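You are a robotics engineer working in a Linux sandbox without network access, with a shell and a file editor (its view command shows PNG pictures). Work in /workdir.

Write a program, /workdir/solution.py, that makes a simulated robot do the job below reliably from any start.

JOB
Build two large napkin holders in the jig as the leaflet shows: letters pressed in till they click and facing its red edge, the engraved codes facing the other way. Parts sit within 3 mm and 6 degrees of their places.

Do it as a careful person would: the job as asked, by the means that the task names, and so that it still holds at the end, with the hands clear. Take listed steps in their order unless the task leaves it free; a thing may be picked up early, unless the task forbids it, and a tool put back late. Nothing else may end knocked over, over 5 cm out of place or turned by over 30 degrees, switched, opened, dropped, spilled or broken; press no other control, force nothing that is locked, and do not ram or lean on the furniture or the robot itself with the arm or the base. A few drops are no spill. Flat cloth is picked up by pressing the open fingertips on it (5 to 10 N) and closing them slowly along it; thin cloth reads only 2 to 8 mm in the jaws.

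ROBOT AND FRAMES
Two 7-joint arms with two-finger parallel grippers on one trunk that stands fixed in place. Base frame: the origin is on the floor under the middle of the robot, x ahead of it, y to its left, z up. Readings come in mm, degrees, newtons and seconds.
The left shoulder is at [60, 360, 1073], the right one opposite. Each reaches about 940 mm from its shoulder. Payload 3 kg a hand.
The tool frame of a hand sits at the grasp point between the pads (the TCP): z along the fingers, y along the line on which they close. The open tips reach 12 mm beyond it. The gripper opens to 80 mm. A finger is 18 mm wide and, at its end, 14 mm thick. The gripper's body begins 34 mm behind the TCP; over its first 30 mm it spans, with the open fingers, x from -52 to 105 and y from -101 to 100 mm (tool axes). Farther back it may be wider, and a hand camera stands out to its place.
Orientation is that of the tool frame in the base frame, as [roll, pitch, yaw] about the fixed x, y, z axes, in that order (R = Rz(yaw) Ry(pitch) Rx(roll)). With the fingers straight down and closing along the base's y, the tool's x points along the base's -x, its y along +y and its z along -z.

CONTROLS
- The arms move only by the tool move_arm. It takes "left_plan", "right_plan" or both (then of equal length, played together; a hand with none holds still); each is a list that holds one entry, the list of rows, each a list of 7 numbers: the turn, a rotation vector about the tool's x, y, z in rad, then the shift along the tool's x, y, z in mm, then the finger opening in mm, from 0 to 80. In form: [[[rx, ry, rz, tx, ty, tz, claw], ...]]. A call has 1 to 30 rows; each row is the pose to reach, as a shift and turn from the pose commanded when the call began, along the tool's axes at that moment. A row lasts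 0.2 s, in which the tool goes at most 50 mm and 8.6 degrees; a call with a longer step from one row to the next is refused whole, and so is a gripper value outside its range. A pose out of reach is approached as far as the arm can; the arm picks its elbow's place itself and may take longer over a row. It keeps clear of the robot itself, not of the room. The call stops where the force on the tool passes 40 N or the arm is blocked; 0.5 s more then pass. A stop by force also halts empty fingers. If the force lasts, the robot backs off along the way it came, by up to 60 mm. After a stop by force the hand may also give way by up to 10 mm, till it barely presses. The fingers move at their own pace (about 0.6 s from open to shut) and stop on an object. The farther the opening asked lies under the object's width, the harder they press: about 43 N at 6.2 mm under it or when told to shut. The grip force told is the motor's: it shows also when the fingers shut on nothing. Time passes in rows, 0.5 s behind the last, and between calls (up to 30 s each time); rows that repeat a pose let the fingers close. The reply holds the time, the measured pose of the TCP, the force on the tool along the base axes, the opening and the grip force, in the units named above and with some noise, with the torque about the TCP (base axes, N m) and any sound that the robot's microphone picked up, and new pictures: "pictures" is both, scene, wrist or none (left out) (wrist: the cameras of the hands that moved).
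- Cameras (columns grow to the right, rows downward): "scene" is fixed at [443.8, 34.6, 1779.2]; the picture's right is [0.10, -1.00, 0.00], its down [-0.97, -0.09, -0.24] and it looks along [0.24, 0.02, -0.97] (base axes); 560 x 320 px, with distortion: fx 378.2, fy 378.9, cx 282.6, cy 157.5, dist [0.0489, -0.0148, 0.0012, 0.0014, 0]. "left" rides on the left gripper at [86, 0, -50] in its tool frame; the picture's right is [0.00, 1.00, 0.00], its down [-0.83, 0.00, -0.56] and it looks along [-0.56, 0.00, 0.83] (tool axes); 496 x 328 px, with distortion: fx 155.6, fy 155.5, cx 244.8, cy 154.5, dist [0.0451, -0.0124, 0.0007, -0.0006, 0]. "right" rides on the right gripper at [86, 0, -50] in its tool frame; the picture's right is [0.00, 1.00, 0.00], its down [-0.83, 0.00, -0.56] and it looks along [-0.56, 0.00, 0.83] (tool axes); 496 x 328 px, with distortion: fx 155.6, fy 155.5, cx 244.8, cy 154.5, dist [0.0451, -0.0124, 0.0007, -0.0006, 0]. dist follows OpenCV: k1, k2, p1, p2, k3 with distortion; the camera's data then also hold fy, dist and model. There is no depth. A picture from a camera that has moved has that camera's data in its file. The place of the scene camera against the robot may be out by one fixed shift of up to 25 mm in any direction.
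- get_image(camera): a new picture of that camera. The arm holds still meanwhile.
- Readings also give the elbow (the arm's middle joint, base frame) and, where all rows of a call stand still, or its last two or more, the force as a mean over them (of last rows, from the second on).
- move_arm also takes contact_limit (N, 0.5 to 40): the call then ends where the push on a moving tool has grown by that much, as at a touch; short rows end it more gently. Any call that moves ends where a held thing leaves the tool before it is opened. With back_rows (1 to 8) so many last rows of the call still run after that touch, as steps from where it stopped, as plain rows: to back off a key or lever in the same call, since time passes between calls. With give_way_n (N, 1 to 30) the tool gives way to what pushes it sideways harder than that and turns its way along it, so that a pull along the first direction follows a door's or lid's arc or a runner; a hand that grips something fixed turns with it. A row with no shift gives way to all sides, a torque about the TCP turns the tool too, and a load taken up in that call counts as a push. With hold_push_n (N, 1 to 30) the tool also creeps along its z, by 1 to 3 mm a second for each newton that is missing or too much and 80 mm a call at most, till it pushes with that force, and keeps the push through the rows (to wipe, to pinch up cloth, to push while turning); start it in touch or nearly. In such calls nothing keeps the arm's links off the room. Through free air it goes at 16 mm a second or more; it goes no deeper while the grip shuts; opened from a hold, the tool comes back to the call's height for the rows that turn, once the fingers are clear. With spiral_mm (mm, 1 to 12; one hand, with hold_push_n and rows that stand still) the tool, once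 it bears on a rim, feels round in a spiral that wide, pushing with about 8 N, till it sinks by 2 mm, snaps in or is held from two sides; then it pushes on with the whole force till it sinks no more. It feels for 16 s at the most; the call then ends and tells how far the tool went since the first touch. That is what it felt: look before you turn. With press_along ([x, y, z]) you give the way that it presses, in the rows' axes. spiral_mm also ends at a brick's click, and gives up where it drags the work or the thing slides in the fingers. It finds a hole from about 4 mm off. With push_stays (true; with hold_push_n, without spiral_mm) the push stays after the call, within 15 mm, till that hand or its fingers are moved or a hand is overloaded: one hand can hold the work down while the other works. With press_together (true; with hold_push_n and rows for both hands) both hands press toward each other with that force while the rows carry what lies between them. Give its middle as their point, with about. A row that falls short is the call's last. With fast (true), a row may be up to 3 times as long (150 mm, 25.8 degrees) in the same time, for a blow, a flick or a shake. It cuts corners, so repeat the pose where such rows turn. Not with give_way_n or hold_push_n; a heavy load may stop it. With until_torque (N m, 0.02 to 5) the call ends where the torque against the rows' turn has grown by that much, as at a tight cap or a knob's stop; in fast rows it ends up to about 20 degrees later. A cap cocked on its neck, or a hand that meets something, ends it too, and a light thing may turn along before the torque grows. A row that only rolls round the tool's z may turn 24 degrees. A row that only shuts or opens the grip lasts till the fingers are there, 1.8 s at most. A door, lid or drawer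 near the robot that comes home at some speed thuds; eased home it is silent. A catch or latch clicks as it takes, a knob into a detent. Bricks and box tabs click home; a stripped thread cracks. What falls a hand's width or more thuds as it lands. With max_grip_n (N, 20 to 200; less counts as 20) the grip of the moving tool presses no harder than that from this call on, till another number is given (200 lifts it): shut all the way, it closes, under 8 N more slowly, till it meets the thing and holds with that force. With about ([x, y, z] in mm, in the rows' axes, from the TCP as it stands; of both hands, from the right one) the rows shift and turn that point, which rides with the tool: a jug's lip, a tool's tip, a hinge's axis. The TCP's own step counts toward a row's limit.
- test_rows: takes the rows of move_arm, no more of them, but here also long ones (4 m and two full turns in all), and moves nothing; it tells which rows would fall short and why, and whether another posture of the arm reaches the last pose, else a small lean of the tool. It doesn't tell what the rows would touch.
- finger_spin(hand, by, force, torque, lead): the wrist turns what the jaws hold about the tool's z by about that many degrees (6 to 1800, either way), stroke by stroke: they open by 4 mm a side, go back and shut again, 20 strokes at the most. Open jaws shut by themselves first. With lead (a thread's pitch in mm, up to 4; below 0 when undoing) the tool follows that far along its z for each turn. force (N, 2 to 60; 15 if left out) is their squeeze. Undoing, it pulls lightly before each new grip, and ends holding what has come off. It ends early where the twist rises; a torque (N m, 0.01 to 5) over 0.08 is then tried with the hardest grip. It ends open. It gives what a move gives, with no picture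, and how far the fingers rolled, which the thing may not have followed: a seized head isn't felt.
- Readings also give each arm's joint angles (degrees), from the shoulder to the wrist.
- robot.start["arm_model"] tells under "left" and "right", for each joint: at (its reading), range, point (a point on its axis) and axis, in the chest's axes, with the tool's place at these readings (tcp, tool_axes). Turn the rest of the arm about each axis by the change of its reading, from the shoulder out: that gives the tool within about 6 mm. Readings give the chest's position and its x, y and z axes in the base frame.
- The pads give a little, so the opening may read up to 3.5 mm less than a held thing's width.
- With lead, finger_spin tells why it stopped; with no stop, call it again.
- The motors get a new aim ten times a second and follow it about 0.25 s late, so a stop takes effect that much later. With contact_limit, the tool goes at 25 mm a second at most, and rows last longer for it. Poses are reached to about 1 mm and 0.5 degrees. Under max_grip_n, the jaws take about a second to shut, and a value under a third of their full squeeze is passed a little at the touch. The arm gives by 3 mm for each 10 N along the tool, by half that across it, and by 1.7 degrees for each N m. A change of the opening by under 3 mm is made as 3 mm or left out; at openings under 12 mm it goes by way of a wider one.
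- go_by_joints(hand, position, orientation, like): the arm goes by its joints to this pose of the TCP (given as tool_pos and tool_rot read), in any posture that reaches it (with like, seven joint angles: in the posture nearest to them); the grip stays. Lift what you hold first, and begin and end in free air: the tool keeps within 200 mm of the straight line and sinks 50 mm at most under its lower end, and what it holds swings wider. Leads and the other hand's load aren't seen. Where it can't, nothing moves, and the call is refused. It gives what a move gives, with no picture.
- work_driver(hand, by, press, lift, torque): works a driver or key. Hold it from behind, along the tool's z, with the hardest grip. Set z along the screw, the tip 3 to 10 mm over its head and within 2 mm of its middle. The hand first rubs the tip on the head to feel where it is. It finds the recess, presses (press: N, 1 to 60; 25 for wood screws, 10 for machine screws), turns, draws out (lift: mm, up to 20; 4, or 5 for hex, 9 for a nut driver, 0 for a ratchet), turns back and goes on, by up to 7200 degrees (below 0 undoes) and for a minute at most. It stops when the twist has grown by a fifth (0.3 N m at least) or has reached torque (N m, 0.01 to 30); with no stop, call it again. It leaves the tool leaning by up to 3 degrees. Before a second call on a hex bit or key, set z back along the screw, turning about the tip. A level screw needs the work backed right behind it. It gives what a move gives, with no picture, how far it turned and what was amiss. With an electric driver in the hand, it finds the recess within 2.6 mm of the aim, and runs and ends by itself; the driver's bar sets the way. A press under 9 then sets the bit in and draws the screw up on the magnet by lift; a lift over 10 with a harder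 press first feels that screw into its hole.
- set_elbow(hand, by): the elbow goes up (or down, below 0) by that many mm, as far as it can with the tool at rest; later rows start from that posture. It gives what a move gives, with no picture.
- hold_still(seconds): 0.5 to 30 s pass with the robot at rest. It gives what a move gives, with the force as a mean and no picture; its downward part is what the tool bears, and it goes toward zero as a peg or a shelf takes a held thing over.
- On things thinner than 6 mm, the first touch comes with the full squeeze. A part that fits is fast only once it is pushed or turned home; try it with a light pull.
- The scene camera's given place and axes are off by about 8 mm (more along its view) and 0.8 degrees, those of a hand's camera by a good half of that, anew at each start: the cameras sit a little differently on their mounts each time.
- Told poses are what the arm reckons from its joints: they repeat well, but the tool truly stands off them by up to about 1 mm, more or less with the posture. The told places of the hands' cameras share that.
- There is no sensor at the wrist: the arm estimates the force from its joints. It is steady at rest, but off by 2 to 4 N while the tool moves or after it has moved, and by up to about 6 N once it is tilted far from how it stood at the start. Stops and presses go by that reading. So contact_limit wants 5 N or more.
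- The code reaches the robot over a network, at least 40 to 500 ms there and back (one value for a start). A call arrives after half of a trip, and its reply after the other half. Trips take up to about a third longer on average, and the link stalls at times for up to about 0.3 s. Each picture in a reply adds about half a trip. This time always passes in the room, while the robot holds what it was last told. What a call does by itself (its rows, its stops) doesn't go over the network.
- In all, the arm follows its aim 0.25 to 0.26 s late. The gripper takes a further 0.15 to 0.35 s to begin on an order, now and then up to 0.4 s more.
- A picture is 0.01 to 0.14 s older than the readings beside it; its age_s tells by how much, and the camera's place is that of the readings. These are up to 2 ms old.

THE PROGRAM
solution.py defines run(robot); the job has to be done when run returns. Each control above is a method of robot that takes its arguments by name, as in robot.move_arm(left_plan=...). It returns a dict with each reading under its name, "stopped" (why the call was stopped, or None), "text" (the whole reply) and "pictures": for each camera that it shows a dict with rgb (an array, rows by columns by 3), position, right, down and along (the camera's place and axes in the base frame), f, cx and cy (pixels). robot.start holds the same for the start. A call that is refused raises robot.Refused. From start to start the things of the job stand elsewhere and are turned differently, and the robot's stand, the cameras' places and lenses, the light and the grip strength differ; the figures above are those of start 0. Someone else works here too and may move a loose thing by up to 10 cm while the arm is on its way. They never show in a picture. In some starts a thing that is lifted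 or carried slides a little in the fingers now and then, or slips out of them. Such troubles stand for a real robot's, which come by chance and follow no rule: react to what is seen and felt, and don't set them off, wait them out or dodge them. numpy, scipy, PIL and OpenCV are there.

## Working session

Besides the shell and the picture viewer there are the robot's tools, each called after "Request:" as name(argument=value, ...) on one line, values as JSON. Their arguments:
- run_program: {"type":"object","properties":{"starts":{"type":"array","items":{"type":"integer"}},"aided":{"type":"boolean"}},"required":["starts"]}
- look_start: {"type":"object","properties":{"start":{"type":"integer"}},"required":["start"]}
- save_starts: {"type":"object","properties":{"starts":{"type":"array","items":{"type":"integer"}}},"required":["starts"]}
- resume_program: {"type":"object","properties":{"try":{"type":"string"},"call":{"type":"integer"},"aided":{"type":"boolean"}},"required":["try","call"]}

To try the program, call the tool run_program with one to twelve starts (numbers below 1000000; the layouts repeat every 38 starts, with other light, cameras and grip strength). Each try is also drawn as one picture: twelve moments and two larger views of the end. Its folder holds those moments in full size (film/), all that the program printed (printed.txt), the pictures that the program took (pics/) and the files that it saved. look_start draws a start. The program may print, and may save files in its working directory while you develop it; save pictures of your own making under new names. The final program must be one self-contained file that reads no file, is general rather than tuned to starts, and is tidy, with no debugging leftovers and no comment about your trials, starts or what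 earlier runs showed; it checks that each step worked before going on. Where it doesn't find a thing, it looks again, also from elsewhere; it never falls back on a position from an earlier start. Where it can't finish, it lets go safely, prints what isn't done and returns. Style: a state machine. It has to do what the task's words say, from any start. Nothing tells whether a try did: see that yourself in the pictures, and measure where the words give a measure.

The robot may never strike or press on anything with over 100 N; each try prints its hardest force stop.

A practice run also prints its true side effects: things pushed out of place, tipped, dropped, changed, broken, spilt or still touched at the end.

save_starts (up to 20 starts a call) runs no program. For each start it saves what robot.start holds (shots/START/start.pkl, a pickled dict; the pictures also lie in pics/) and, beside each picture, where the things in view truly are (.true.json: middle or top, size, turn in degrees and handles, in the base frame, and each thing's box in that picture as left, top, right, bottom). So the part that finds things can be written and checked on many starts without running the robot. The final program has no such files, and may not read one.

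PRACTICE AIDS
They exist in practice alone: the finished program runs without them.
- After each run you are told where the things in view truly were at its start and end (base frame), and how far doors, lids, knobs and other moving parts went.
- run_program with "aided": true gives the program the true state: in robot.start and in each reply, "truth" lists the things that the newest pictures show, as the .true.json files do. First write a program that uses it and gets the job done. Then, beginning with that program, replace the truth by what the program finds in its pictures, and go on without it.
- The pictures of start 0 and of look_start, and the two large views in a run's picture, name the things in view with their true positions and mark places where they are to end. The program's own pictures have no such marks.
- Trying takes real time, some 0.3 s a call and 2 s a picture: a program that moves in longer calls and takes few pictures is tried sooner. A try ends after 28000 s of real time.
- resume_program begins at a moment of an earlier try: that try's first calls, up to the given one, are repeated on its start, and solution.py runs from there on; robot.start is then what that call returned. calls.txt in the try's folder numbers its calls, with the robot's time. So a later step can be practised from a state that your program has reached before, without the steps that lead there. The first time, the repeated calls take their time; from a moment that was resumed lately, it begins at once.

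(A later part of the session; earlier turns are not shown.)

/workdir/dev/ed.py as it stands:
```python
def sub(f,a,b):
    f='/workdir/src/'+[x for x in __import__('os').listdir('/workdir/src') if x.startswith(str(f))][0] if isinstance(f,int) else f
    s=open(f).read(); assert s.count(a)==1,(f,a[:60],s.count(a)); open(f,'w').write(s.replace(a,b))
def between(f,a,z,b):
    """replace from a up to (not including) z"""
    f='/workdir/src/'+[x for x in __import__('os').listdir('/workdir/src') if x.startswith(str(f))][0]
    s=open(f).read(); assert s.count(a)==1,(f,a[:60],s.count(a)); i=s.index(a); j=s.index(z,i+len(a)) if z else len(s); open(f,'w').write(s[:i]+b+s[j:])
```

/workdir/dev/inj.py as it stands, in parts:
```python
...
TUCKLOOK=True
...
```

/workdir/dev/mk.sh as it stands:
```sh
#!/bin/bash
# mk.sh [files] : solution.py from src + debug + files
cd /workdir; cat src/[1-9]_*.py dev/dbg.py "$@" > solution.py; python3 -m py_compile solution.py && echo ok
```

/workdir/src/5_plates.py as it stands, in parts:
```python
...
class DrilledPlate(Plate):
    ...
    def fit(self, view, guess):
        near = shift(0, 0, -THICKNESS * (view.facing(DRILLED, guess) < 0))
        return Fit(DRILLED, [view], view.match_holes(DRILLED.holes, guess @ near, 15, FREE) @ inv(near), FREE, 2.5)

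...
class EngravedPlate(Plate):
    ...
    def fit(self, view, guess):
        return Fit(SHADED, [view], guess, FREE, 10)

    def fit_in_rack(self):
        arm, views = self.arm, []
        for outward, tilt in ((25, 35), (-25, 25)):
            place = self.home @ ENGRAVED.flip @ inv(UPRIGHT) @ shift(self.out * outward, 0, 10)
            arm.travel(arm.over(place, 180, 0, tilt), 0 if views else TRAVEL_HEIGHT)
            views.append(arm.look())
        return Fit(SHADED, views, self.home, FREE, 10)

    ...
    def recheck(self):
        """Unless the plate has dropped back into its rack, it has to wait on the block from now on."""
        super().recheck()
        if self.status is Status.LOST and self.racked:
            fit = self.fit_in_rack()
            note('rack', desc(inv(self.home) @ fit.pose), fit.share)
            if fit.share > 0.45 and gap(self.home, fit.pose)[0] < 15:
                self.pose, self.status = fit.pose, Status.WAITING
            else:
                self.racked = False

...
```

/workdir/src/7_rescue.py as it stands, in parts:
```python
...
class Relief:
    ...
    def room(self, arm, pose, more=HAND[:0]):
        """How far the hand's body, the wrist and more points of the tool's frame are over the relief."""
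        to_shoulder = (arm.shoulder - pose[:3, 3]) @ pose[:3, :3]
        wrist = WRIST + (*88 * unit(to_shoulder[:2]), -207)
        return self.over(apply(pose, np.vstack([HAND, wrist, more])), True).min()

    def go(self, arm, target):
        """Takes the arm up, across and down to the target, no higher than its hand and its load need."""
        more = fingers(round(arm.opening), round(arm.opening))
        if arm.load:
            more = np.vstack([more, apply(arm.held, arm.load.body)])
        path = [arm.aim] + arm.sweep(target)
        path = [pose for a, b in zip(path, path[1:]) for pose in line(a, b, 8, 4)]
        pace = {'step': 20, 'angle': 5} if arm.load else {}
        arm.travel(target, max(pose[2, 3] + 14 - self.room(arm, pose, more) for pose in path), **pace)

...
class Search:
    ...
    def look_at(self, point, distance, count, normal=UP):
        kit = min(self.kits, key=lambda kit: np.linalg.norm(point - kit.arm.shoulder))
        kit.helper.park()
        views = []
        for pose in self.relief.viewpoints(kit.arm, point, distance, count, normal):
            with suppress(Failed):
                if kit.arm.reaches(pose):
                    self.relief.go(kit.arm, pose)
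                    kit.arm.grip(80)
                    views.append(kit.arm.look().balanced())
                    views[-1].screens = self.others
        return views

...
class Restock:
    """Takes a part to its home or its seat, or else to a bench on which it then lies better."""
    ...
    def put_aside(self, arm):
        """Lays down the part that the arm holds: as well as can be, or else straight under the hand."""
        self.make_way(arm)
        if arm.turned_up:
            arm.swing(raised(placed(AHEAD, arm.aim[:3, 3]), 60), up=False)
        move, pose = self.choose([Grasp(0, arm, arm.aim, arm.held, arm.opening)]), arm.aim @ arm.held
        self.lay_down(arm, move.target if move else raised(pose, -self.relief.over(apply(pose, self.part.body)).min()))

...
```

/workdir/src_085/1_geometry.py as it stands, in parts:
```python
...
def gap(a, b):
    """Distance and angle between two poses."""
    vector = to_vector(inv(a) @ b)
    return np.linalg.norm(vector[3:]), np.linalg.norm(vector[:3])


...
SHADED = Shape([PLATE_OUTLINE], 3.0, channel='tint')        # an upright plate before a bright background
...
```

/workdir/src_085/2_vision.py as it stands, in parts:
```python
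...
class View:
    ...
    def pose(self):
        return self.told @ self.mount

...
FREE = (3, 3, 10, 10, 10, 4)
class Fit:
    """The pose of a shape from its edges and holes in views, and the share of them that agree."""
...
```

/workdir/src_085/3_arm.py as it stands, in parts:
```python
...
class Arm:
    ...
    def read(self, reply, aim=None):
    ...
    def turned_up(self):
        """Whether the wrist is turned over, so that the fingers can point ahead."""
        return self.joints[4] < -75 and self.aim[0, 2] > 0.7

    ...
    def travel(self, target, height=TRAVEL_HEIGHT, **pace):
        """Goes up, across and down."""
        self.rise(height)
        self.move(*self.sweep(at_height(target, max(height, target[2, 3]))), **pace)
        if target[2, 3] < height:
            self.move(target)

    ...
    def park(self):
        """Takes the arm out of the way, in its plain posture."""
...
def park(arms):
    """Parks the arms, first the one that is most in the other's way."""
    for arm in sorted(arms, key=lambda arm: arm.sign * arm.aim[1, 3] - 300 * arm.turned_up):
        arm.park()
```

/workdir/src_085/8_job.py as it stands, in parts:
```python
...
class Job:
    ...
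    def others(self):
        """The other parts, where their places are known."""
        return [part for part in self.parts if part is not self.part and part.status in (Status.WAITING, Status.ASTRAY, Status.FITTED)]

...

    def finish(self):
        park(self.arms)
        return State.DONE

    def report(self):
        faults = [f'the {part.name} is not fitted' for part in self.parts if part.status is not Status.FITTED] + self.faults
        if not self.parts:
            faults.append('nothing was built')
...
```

```bash
cd /workdir; cat src/6_chars.py
```

```text
# ---------------------------------------------------------------- the characters

@dataclass(frozen=True)
class Glyph:
    """`tray` is its place as (outward, v) in the jig's frame, `seat` its place on the plate and
    `holes` numbers its two holes, the upper one first. `pinch` is the grip for Arm.pinch and
    `width` its width.

    There is no room for a finger between two characters. So one that goes in `beside` the one
    before it is pinched just under its face, hung in its holes, with its top and its right side
    ahead by the angles `askew`, and then pressed home with a fingertip.

    One that lies too near the standing plate for the hand is first `moved` along its rails."""
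    name: str
    shape: Shape
    tray: tuple
    seat: tuple
    holes: tuple
    pinch: tuple
    width: float
    askew: tuple
    beside: bool
    moved: tuple = ()

    @property
    def digit(self):
        return self.pinch[3] < 0

    @property
    def pins(self):
        """Where the pins stand on the back."""
        return DRILLED.holes[list(self.holes)] - (*self.seat, THICKNESS)


GLYPHS = (
    Glyph('first 8', DIGIT_8, (105, -197.5), (-23.12, -20.84), (4, 5), (0, 8.8, 4.6, -28), 19.25, (0.5, 0), False),
    Glyph('5', DIGIT_5, (157, -197.5), (-0.73, -20.9), (6, 7), (-0.5, 12.6, 1.9, -24), 18.8, (1.5, 3.5), True),
    Glyph('last 8', DIGIT_8, (53, -197.5), (21.9, -20.84), (8, 9), (0, 7.7, 3.3, -28), 19.25, (1, 3), True),
    Glyph('K', LETTER_K, (141, -129.5), (-20.32, 24.74), (0, 1), (-3.95, -6.4, 4.5, 9), 26.7, (1, 0), False),
    Glyph('N', LETTER_N, (69, -129.5), (19.27, 24.47), (2, 3), (0, -2, 2.4, 7), 38.55, (1.5, 1.5), True, (8.2, -11.5)),
)
TRIES = (                       # offsets at which the pins are tried on the holes
    (0, 0.2), (0, -1.0), (0, 1.4), (0, -2.2), (0, 2.6), (0, -3.4), (1.2, 0.2), (-1.2, 0.2))
WIGGLE = (1, 1, 1, -1, -1, -1, 1, 1, -1, -1, 0)
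LIGHT_GRIP = 20


class Character(Part):
    grip_force, tries_per_grip, give = LIGHT_GRIP, 1, 10

    def __init__(self, kit, glyph):
        self.glyph, self.plate = glyph, kit.front
        self.rails = kit.place(*glyph.tray, TRAY_TOP)
        self.pin = shift(*glyph.pins[0] - (0, 0, PIN_LENGTH / 2))
        self.gripped = None
        super().__init__(kit, glyph.name, glyph.shape, self.rails @ shift(*glyph.moved), kit.front)
        self.body = np.vstack([self.body, glyph.pins - (0, 0, PIN_LENGTH)])
        if glyph.moved:
            self.pose, self.status = self.rails, Status.ASTRAY

    @property
    def seat(self):
        return self.plate.pose @ shift(*self.glyph.seat, THICKNESS)

    @property
    def due(self):
        before = self.kit.characters[GLYPHS.index(self.glyph) - 1]
        return super().due and (not self.glyph.beside or before.status in (Status.FITTED, Status.LEFT))

    def turning_place(self):
        return self.kit.place(100, -150, 62)

    def find(self):
        arm, shape = self.arm, self.shape
        self.plate.stand_by()
        pinch = arm.pinch(*self.glyph.pinch)
        camera = apply(pinch, arm.camera[:3, 3])
        arm.grip(0)
        place, views = self.home, []
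        for spot in ((0, 32, 62), (0, 75, 62)) if self.glyph.digit else ((0, 0, 125), (0, 45, 115)):
            arm.travel(place @ shift(*(spot - camera)) @ pinch, 0 if views or arm.aim[2, 3] < 870 else 870)
            views.append(arm.look())
            if len(views) == 1:
                guesses = [place] + [pose for _, pose in views[0].search(shape, place, 12, range(-24, 25, 6), 2.0)[:2]]
                place = max((Fit(shape, views, guess, FLAT) for guess in guesses), key=lambda fit: fit.share).pose
        self.accept(Fit(shape, views, place, LYING[:5] + (2,)), 0.6)
        if gap(self.home, self.pose)[0] > 7 or gap(self.home, self.pose)[1] > 10:
            self.status = Status.ASTRAY
            raise Failed('it does not lie on its rails')

    def take(self):
        """Feels the height of the face, and pinches the character from its rails."""
        arm, glyph = self.arm, self.glyph
        _, v, _, tilt = glyph.pinch
        pinch = arm.pinch(*glyph.pinch)
        place = arm.touch(levelled(self.pose), 0 if glyph.digit else v, tilt)
        arm.grip(glyph.width + (17 if self.shape is LETTER_K else 11))
        arm.move(raised(place, 8) @ pinch)
        arm.settle(place @ pinch, (0.35, 0.35, 0.2))
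        arm.grip(glyph.width - 0.55)
        error = to_vector(pinch @ inv(arm.pose) @ place)
        note('grip', error)
        arm.seize(self, place, glyph.width)
        arm.held = self.gripped = inv(pinch) @ shift(0, *error[4:])
        arm.move(raised(arm.aim, 30), step=15)

    def measure_hold(self, view):
        """Checks that the character is still near where it was gripped, and notes where it is."""
        arm = self.arm
        pose = arm.pose @ self.gripped
        if self.glyph.digit:
            pin = pose @ self.pin @ turn('x', -90)
            quality, seen = view.search(PIN, pin, 5, (0,), 5.0)[0]
            error = to_vector(inv(pose) @ seen @ inv(pin) @ pose)
            good, held = quality > 0.4 and np.abs(error).max() < 1.3, shift(error[3], 0, error[5])
        else:
            fit = Fit(self.shape, [view], pose, FLAT, 10)
            quality, error = fit.share, to_vector(inv(pose) @ fit.pose)
            slid = np.abs(error).max() > 1.3
            good, held = quality > (0.6 if slid else 0.3) and np.abs(error).max() < 6, from_vector(error * (0, 0, slid, 1, slid, 0))
        note('in hand', error[2:], quality, arm.opening)
        if not good:
            raise Failed('it has slid in the fingers')
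        arm.held = self.gripped @ held

    def presented(self, w, u=0.0, v=0.0, roll=0.0, tuck=0.0):
        """The arm's pose with the held character's face that far from the plate at its upper pin."""
        pitch, yaw = self.glyph.askew
        plate = self.plate.leaning(self.plate.pose, min(self.plate.lean(self.plate.pose), 1.0))
        place = placed(plate, apply(self.seat, (u, v, w - THICKNESS))) @ turn('z', roll)
        return place @ self.pin @ turn('xy', (tuck - pitch, yaw)) @ inv(self.pin) @ inv(self.arm.held)

    def install(self):
        """Takes the held character to the plate and presses it in till it clicks."""
        arm, plate = self.arm, self.plate
        arm.swing(self.turning_place(), up=True)
        arm.move(self.presented(70))
        plate.pose = plate.see(arm.look())
        arm.move(self.presented(50))
        plate.back()
        clicks = arm.clicks
        for u, v in TRIES:
            arm.move(self.presented(30), step=8)
            view = arm.look()
            self.measure_hold(view)
            plate.pose = plate.see(view, (-0.5, 1.5))
            arm.grip(0, LIGHT_GRIP if self.glyph.beside else 200)
            arm.settle(self.presented(12.5, u, v), 0.3)
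            note('before', u, v, truths(arm)[-1:])
            rest = arm.force
            arm.lean(self.presented(8.5, u, v), 1)
            if not self.glyph.beside:
                self.push(lambda w: self.presented(w, u, v), 6.5, rest, 26)
            elif self.hang(u, v, rest):
                self.press_home(rest)
                break
            if arm.clicks > clicks:
                arm.release(self.glyph.width + 9, Status.FITTED)
                break
            arm.move(self.presented(14, u, v), step=3)
        else:
            raise Failed('its pins did not find their holes')
        if arm.clicks == clicks:
            raise Failed('it did not click')
        self.pose, self.status = self.seat, Status.FITTED
        self.back_off()

    def hang(self, u, v, rest):
        """Pushes the held character lightly, and wiggles it where it sticks. True if it is then deep
        enough to stay in its holes. A digit is also tipped till its lower pin is as deep as the upper."""
        arm, digit, w, wiggled = self.arm, self.glyph.digit, 6.0, False
        for _ in range(4):
            arm.lean(self.presented(w, u, v), 1)
            force = (rest - arm.force)[0]
            plate = self.plate.see(arm.look(), (-2, 0), 0.5)
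            depth = apply(inv(plate) @ arm.pose @ arm.held, (*self.pin[:2, 3], 0))[2]
            note('hang', w, 'force', force, 'kin', apply(inv(self.plate.pose) @ arm.pose @ arm.held, (*self.pin[:2, 3], 0))[2], 'depth', depth)
            if depth < 7.2 or force > 4 and (wiggled or not 7.6 < depth < (8.5 if digit else 9.5)):
                break
            if force > 4:
                wiggled = arm.play([self.presented(w, u, v, way * (1.5 if digit else 0.8)) for way in WIGGLE])
            else:
                w -= min(depth - 6, 2.5)
        if digit and depth < 7.6:
            arm.play([self.presented(w - 0.5, u, v, way, min(k / 2, 3)) for k, way in enumerate(WIGGLE)])
            if globals().get('TUCKLOOK'): note('tuck', (rest - arm.force)[0], arm.look().idx)
        return depth < (7.6 if digit else 8.2)

    def press_home(self, rest):
        """Lets go of the hung character and at once presses on it with the right fingertip."""
        arm, digit = self.arm, self.glyph.digit
        opening, clicks = self.glyph.width + 4.5, arm.clicks
        tips = shift(2, 2.5 * digit, -THICKNESS) @ turn('y', 4) @ arm.pinch(-opening / 2 - 13, 0, 0, -33 if digit else 5)

        def pose_at(w, way=0):
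            return self.seat @ shift(2.5 * way, way, w) @ tips

        back = self.drawn_back(12, (9 if digit else -9, 0, 12))
        arm.unload(Status.LOST)
        arm.play([arm.aim, *line(arm.aim, back, 3), back, *line(back, pose_at(12)), pose_at(12), pose_at(7), pose_at(5.5)], opening)
        self.push(pose_at, 4, rest, 24)
        for way in (1, -1):
            if arm.clicks == clicks:
                arm.lean(pose_at(9), 3)
                arm.lean(pose_at(3.5), 2)
                arm.lean(pose_at(3.5, way), 1)
                self.push(lambda w: pose_at(w, way), 2, rest, 25)

    def push(self, pose_at, start, rest, limit):
        """Goes toward the plate step by step, till a click or that force, and back.
        Meanwhile the helper comes forward as far as the push bends it back, which keeps the plate upright."""
        arm, helper, clicks = self.arm, self.helper, self.arm.clicks
        backing, sag, ahead = helper.aim, helper.pose - helper.aim, self.kit.jig[:3, 1]
        trace = []  # note
        for w in np.arange(start, -14, -1.5):
            bent = np.clip((helper.pose - helper.aim - sag)[:3, 3] @ ahead, 0, 5)
            moved = arm.play_with(helper, [pose_at(w)] * 3, [shift(*-bent * ahead) @ backing] * 3)
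            trace.append('%.0f' % (rest - arm.force)[0])  # note
            if not moved or arm.clicks > clicks or (rest - arm.force)[0] > limit:
                break
        note('push', *trace, 'w', w, 'click' * (arm.clicks > clicks), arm.stopped or '', 'bent %.1f' % bent)
        if globals().get('PUSHLOOK'): note('pushed', [(t['centre'], t['yaw'], t['tilt']) for t in arm.look().truth if 'drilled' in t['name'] and abs(t['centre'][1] - self.plate.pose[1, 3]) < 30], self.plate.pose[:3, 3].round(1))
        arm.play_with(helper, spaced(arm.aim, pose_at(5.5), 5), spaced(helper.aim, backing, 5))

    def drawn_back(self, w, point=(0, 0, 0)):
        """The arm's pose, moved away from the plate till that point of the tool is at least that far from it."""
        plate, aim = self.plate.pose, self.arm.aim
        return shift(*plate[:3, 2] * max(w - apply(inv(plate) @ aim, point)[2], 0)) @ aim

    def back_off(self):
        """Takes both hands away from the plate and turns the arm's hand down again."""
        arm = self.arm
        if not arm.turned_up:
            return super().back_off()
        arm.move(self.drawn_back(28), step=3)
        arm.move(self.drawn_back(55))
        self.plate.free()
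        arm.move(self.drawn_back(80))
        note('end', truths(arm))
        arm.swing(self.turning_place(), up=False)

    def signs(self, pose, views):
        """The pins are redder than the places that mirror them."""
        pins = np.array([pin + (u, v, -w) for pin in self.glyph.pins for u, v in oval(0, 0, 0.6, 0.6)[::3] for w in (1.5, 2.5, 3.5)])
        total = 0.0
        for view in views:
            if self.shape is DIGIT_8 and view.facing(self.shape, pose) < 0.25:
                red, _, light = view.hues()
                here, mirror = view.sample(np.clip(red, 0, 0.3) * np.clip(light / 0.15 - 1, 0, 1), apply(pose, [pins, pins * (-1, 1, 1)]))
                total += (here.mean() - mirror.mean() - 0.025) / 4
        return total

    def sites(self):
        """A digit can be gripped across any way, a letter only along or across its strokes."""
        found = [(self.site(0, 0), THICKNESS, 8)]
        angles = dict.fromkeys(range(0, 180, 15) if self.glyph.digit else (75, 105), 8 if self.shape is DIGIT_8 else 14)
        for angle, cost in {**angles, 0: 6 if self.shape is LETTER_K else 2, 90: 0}.items():
            turned = apply(turn('z', -angle), self.shape.points)
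            across = turned[np.abs(turned[:, 1]) < 9, 0]
            u, v, _ = apply(turn('z', angle), ((across.max() + across.min()) / 2, 0, 0))
            found.append((self.site(u, v, angle), np.ptp(across), cost))
        return found

    def remaining(self, poses):
        """A character can also be stood on its side."""
        slant, askew = np.degrees(np.arcsin(np.clip(np.abs(poses[:, 2, [2, 1]]), 0, 1))).T
        return np.where((slant < 9) & (askew < 13), 53 + slant / 2 + askew / 3, super().remaining(poses))
```

```bash
cd /workdir; grep -n "" runs/085_start3/notes.txt | sed -n '/SEARCH:left_5++ /,/FIND:left_K/p' | grep -v "joints\|  plate" | cut -d: -f2- | cut -c1-210 | head -60; echo ....; grep -n "" runs/085_start3/notes.txt | sed -n '/INSTALL:right_K+/,/FIND:right_N/p' | cut -d: -f2- | cut -c1-200 | head -30
```

```text
[628,95] == SEARCH:left_5++ 1219
[630,95]   ! move_arm right hand out of reach, approached as far as the arm can: row 15 (row 15: joint 6, 7 at its end (1 is at the shoulder); short by 23.0 mm and 8.0 degrees)
[631,95]   ! move_arm right hand out of reach, approached as far as the arm can: row 1 (row 1: joint 6, 7 at its end (1 is at the shoulder); short by 11.0 mm and 4.0 degrees)
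[631,95] off [   5.52   -0.8   -66.34   -5.24 -189.4    14.25]
[632,95]   ! move_arm right hand out of reach, approached as far as the arm can: row 1 (row 1: joint 6, 7 at its end (1 is at the shoulder); short by 18.0 mm and 6.0 degrees)
[632,95] off [   5.68   -1.67  -65.21   -4.05 -186.     14.03]
[632,95] MOVE FAILED target [ 560. -220. 1010. -180.  -70.   -0.] at [ 571.8  -34.  1001.4  116.6  -23.8   82.6] q [ 97.3  36.1 -51.9 135.   50.2 -31.9 119.7]
[633,95]   ! move_arm right hand out of reach, approached as far as the arm can: row 1 (row 1: joint 6, 7 at its end (1 is at the shoulder); short by 26.0 mm and 1.0 degrees)
[633,95] off [  0.02  -0.75  -0.07 157.84 -74.48  24.08]
[634,95]   ! move_arm right hand out of reach, approached as far as the arm can: row 1 (row 1: joint 6, 7 at its end (1 is at the shoulder); short by 34.0 mm and 1.0 degrees)
[634,95] off [  0.28  -1.02  -0.38 149.4  -68.27  21.58]
[634,95] MOVE FAILED target [ 560.  -220.  1010.   116.6  -23.8   82.6] at [ 570.1  -54.7 1005.6  117.2  -23.    81.8] q [ 97.   33.1 -52.6 137.8  49.  -32.7 118.4]
[652,98] examine left 5 [ -68.25   -7.43   -9.98 -139.56  -88.79   57.04] 0.75 2
[668,101] examine left 5 [ -68.37   -7.25   -9.77 -171.14  -88.68   88.69] 0.70 5
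[668,101] == RESTOCK:left_5++ 1286
[673,101] move left 27.68 2.22 33.90 [ -2.  16. 187.] [-0. 28.  0.] [-222. -234.    5.   -0.  -47.   90.] False
[679,101] FAILED RESTOCK left 5 there was no room for the fingers
[679,101] == RECOVER:left_5+ 1318
[687,101] == SEARCH:left_5+++ 1336
[701,104] examine left 5 [-68.36  -7.35  -9.66 173.1  -88.24 104.56] 0.65 3
[718,107] examine left 5 [-68.42  -7.28  -9.66 177.71 -88.7   99.62] 0.67 6
[718,107] == RESTOCK:left_5+++ 1384
[723,107] move left 27.68 1.94 33.15 [ -2.  16. 187.] [-0. 28.  0.] [-222. -234.    5.   -0.  -47.   90.] False
[729,107] FAILED RESTOCK left 5 there was no room for the fingers
[729,107] == RECOVER:left_5++ 1414
[737,107] == SEARCH:left_5++++ 1432
[751,110] examine left 5 [ -68.55   -7.45   -9.82 -166.94  -87.41   84.45] 0.69 3
[768,113] examine left 5 [ -68.46   -7.36   -9.74 -176.49  -87.64   94.39] 0.65 6
[768,113] == RESTOCK:left_5++++ 1479
[773,113] move left 27.68 0.36 30.47 [ -2.  16. 188.] [-0. 28.  0.] [-222. -234.    5.   -0.  -48.   90.] False
[779,113] FAILED RESTOCK left 5 there was no room for the fingers
[779,113] == RECOVER:left_5+++ 1508
[787,113] == SEARCH:left_5+++++ 1525
[801,116] examine left 5 [-68.51  -7.39  -9.89 179.66 -88.1   97.77] 0.66 3
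[818,119] examine left 5 [ -68.38   -7.26   -9.81 -172.31  -88.49   89.85] 0.65 6
[818,119] == RESTOCK:left_5+++++ 1572
[823,119] move left 27.68 1.79 28.26 [ -3.  24. 187.] [-0. 28.  0.] [-222. -232.    5.   -0.  -40.   90.] False
[833,119] seize left 5 26.90 27.68
[840,120] in hand [-0.28  1.11 -0.29 -1.26 -0.7   0.92] 0.87
[845,120] laid 0.68 [ 0.2 -1.   0. ]
[847,120] == SEARCH:left_5++++++ 1659
[866,123] examine left 5 [-67.24 -23.33 -10.6   -8.8   15.72  88.94] 0.86 3
[866,123] == RESTOCK:left_5++++++ 1690
[871,123] move left 27.68 1.70 2.52 [ -0.  24. 181.] [ 8. -0. 90.] [-157. -198.   13.    0.    0.   -0.] False
[880,123] seize left 5 27.00 27.68
[886,124] in hand [-6.69 -1.57 -1.17  0.62 -0.14 -0.06] 0.88
[888,124] laid 2.87 [-1.9  1.1  7.1]
[890,124] == SEARCH:left_5+++++++ 1746
[909,127] examine left 5 [-0.37  0.29  0.15  0.48 -0.96 -0.89] 0.84 3
[909,127] == FIND:left_5+ 1776
[923,129] find left 5 [ 0.06  0.03  0.15 -0.3   0.87  0.42] 0.83 0
[923,129] == TAKE:left_5+ 1805
[925,129] touch 0.29 [-0.6  1.1  6.4]
[932,129] grip [-0.1  -0.09 -0.11  0.25  0.03 -0.07]
[933,129] seize left 5 17.60 18.80
[934,129] == INSTALL:left_5+ 1832
[941,130] plate [-0.18 -0.73 -0.03 -0.91  1.44  0.14] 7 0.89
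[946,131] plate [ 0.03 -0.67 -0.04 -0.87  1.18  0.16] 7 0.77
[948,132] in hand [ 0.   0.2  0.  -0.2] 0.86 17.60
[948,132] plate [ 0.01 -0.51 -0.12 -0.99  1.19  0.17] 7 0.66
....
[1990,292] == INSTALL:right_K+ 3618
[1992,292] joints right [ 30.  47.   6.  89. -46.  61. -86.] 2.4
[1993,292] joints right [ 36.  48.   4.  93. -69.  65. -44.] 2.0
[1994,292] joints right [ 39.  46.   2. 103. -98.  66. -33.] 1.7
[1995,292] joints right [  36.   41.   -1.  114. -138.   54.  -17.] 1.8
[1997,293] plate [-0.94  1.38 -0.07  0.48  0.1   0.59] 5 0.90
[2002,294] plate [ 0.63  1.11 -0.17  0.    0.64  1.49] 2 0.69
[2004,295] plate [ 0.81  1.02 -0.05  0.16  0.12  1.13] 3 0.69
[2007,296] in hand [ 0.31 -0.11 -0.33 -0.  ] 0.48 25.60
[2007,296] plate [0.68 0.8  0.04 0.65 0.34 1.09] 4 0.68
[2009,296]   ! move_arm the right wrist leant on something, up to 6 N
[2009,296] before 0 0.20 []
[2015,296]   ! move_arm the right wrist leant on something, up to 5 N
[2016,296]   ! move_arm the right wrist leant on something, up to 7 N
[2017,296]   ! move_arm the right wrist leant on something, up to 8 N
[2018,296]   ! move_arm the right wrist leant on something, up to 9 N | heard: snap
[2018,296] push 1 2 3 7 10 14 17 18 w -4.00 click  bent 4.5
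[2019,296]   ! move_arm the right wrist leant on something, up to 7 N
[2019,297] pushed [([784.0, -40.0, 806.0], -89.0, 89)] [779.6 -41.8 805.1]
[2020,297]   ! move_arm the right wrist leant on something, up to 10 N
[2021,297]   ! move_arm the right wrist leant on something, up to 6 N
[2026,297] end []
[2028,297] joints right [ 39.  46.   1. 103. -98.  66. -33.] 2.0
[2029,297] joints right [ 40.  48.  -2.  93. -65.  62. -46.] 1.8
[2030,297] joints right [ 39.  47.  -5.  90. -38.  57. -90.] 2.0
[2031,297] joints right [  27.   42.    1.   97.   -1.   41. -152.] 2.5
[2031,297] == FIND:right_N 3684
```

```bash
cd /workdir; cat > /tmp/e1.py <<'E'
exec(open('/workdir/dev/ed.py').read())
sub(3,"return self.joints[4] < -75 and self.aim[0, 2] > 0.7","return self.joints[4] < -75 and self.aim[0, 2] > 0.7 and self.aim[2, 0] > 0.4")
sub(7,'''    def go(self, arm, target):
        """Takes the arm up, across and down to the target, no higher than its hand and its load need."""''','''    def go(self, arm, target, least=0.0):
        """Takes the arm up, across and down to the target, as high as its hand and its load need, or at least that high."""''')
sub(7,"arm.travel(target, max(pose[2, 3] + 14 - self.room(arm, pose, more) for pose in path), **pace)","arm.travel(target, max(least, *(pose[2, 3] + 14 - self.room(arm, pose, more) for pose in path)), **pace)")
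sub(7,"self.relief.go(kit.arm, pose)\n","self.relief.go(kit.arm, pose, kit.jig[2, 3] + 25 + 2 * self.size)\n")
sub(5,"return Fit(SHADED, views, self.home, FREE, 10)","return Fit(SHADED, views, Fit(SHADED, views, self.home, FREE, 10).pose, FREE, 6)")
sub(5,"if fit.share > 0.45 and gap(self.home, fit.pose)[0] < 15:","if fit.share > 0.4 and gap(self.home, fit.pose)[0] < 20:")
sub(8,'''    def finish(self):
        park(self.arms)
''','''    def finish(self):
        for arm in self.arms:
            if arm.load:
                self.part = arm.load
                Restock(self.part, self.kits, self.others()).put_aside(arm)
        park(self.arms)
''')
E
python3 /tmp/e1.py; grep -n "rear\|find left engraved\|find right engraved" runs/085_start*/notes.txt | grep "find" | cut -c1-140 | head -24
```

```text
runs/085_start1/notes.txt:436:[1270,171] find left engraved plate [-0.91  0.27  0.33 -0.05  0.29  0.23] 0.66 0
runs/085_start12/notes.txt:538:[1597,211] find left engraved plate [2.85 0.64 3.36 3.64 0.29 0.1 ] 0.67 0
runs/085_start12/notes.txt:616:[2431,390] find right engraved plate [ 0.54 -1.21  1.41 -0.07 -0.05  0.3 ] 0.68 0
runs/085_start15/notes.txt:406:[1159,158] find left engraved plate [-1.11 -0.66  1.03  0.19 -0.01  0.01] 0.68 0
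runs/085_start15/notes.txt:421:[1206,163] find right engraved plate [ 0.6  -0.12  0.86  0.07 -0.01 -0.37] 0.68 0
runs/085_start17/notes.txt:244:[758,115] find left engraved plate [-1.59 -0.82  0.45  0.06  0.03 -0.47] 0.66 0
runs/085_start19/notes.txt:622:[1887,257] find left engraved plate [-0.7  -0.25  0.59  0.1   0.2   0.04] 0.66 0
runs/085_start19/notes.txt:637:[1933,262] find right engraved plate [ 2.03  4.03 -0.6   0.58 -0.26 -0.12] 0.57 0
runs/085_start21/notes.txt:362:[1004,142] find left engraved plate [-0.31 -1.78  1.13  0.31 -0.12 -0.53] 0.62 0
runs/085_start21/notes.txt:377:[1050,147] find right engraved plate [ 1.12 -1.61  0.8  -0.03 -0.13 -0.1 ] 0.70 0
runs/085_start26/notes.txt:353:[988,138] find left engraved plate [-0.48  0.94  0.5   0.23  0.07  0.29] 0.65 0
runs/085_start26/notes.txt:573:[1961,236] find right engraved plate [ 0.88 -1.    1.36 -0.23 -0.24 -0.36] 0.63 0
runs/085_start3/notes.txt:590:[2162,320] find left engraved plate [-0.91 -0.68  0.8  -0.06  0.18 -0.16] 0.63 0
runs/085_start3/notes.txt:605:[2212,325] find right engraved plate [ 0.74  0.5   1.02  0.84 -0.06  0.03] 0.50 0
runs/085_start31/notes.txt:502:[1454,200] find left engraved plate [ 0.18 -0.82  1.52 -0.32 -0.01  0.16] 0.65 0
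runs/085_start36/notes.txt:388:[1130,159] find left engraved plate [ 2.36 -0.01  2.21 -7.43  0.53  1.64] 0.54 0
runs/085_start6/notes.txt:399:[1182,168] find left engraved plate [-0.81 -0.11  1.24  0.38  0.11 -0.21] 0.63 0
runs/085_start6/notes.txt:414:[1230,173] find right engraved plate [ 0.14 -0.43  1.62 -0.03 -0.03 -0.21] 0.68 0
```

```bash
cd /workdir; cat > dev/cap.py <<'E'
def cap(job,state):
    if job.robot.t>4600: raise Stop
HOOK['check']=cap
PUSHLOOK=False; TUCKLOOK=False
import warnings; warnings.filterwarnings('ignore')
E
dev/mk.sh dev/cap.py
```

```text
ok
```

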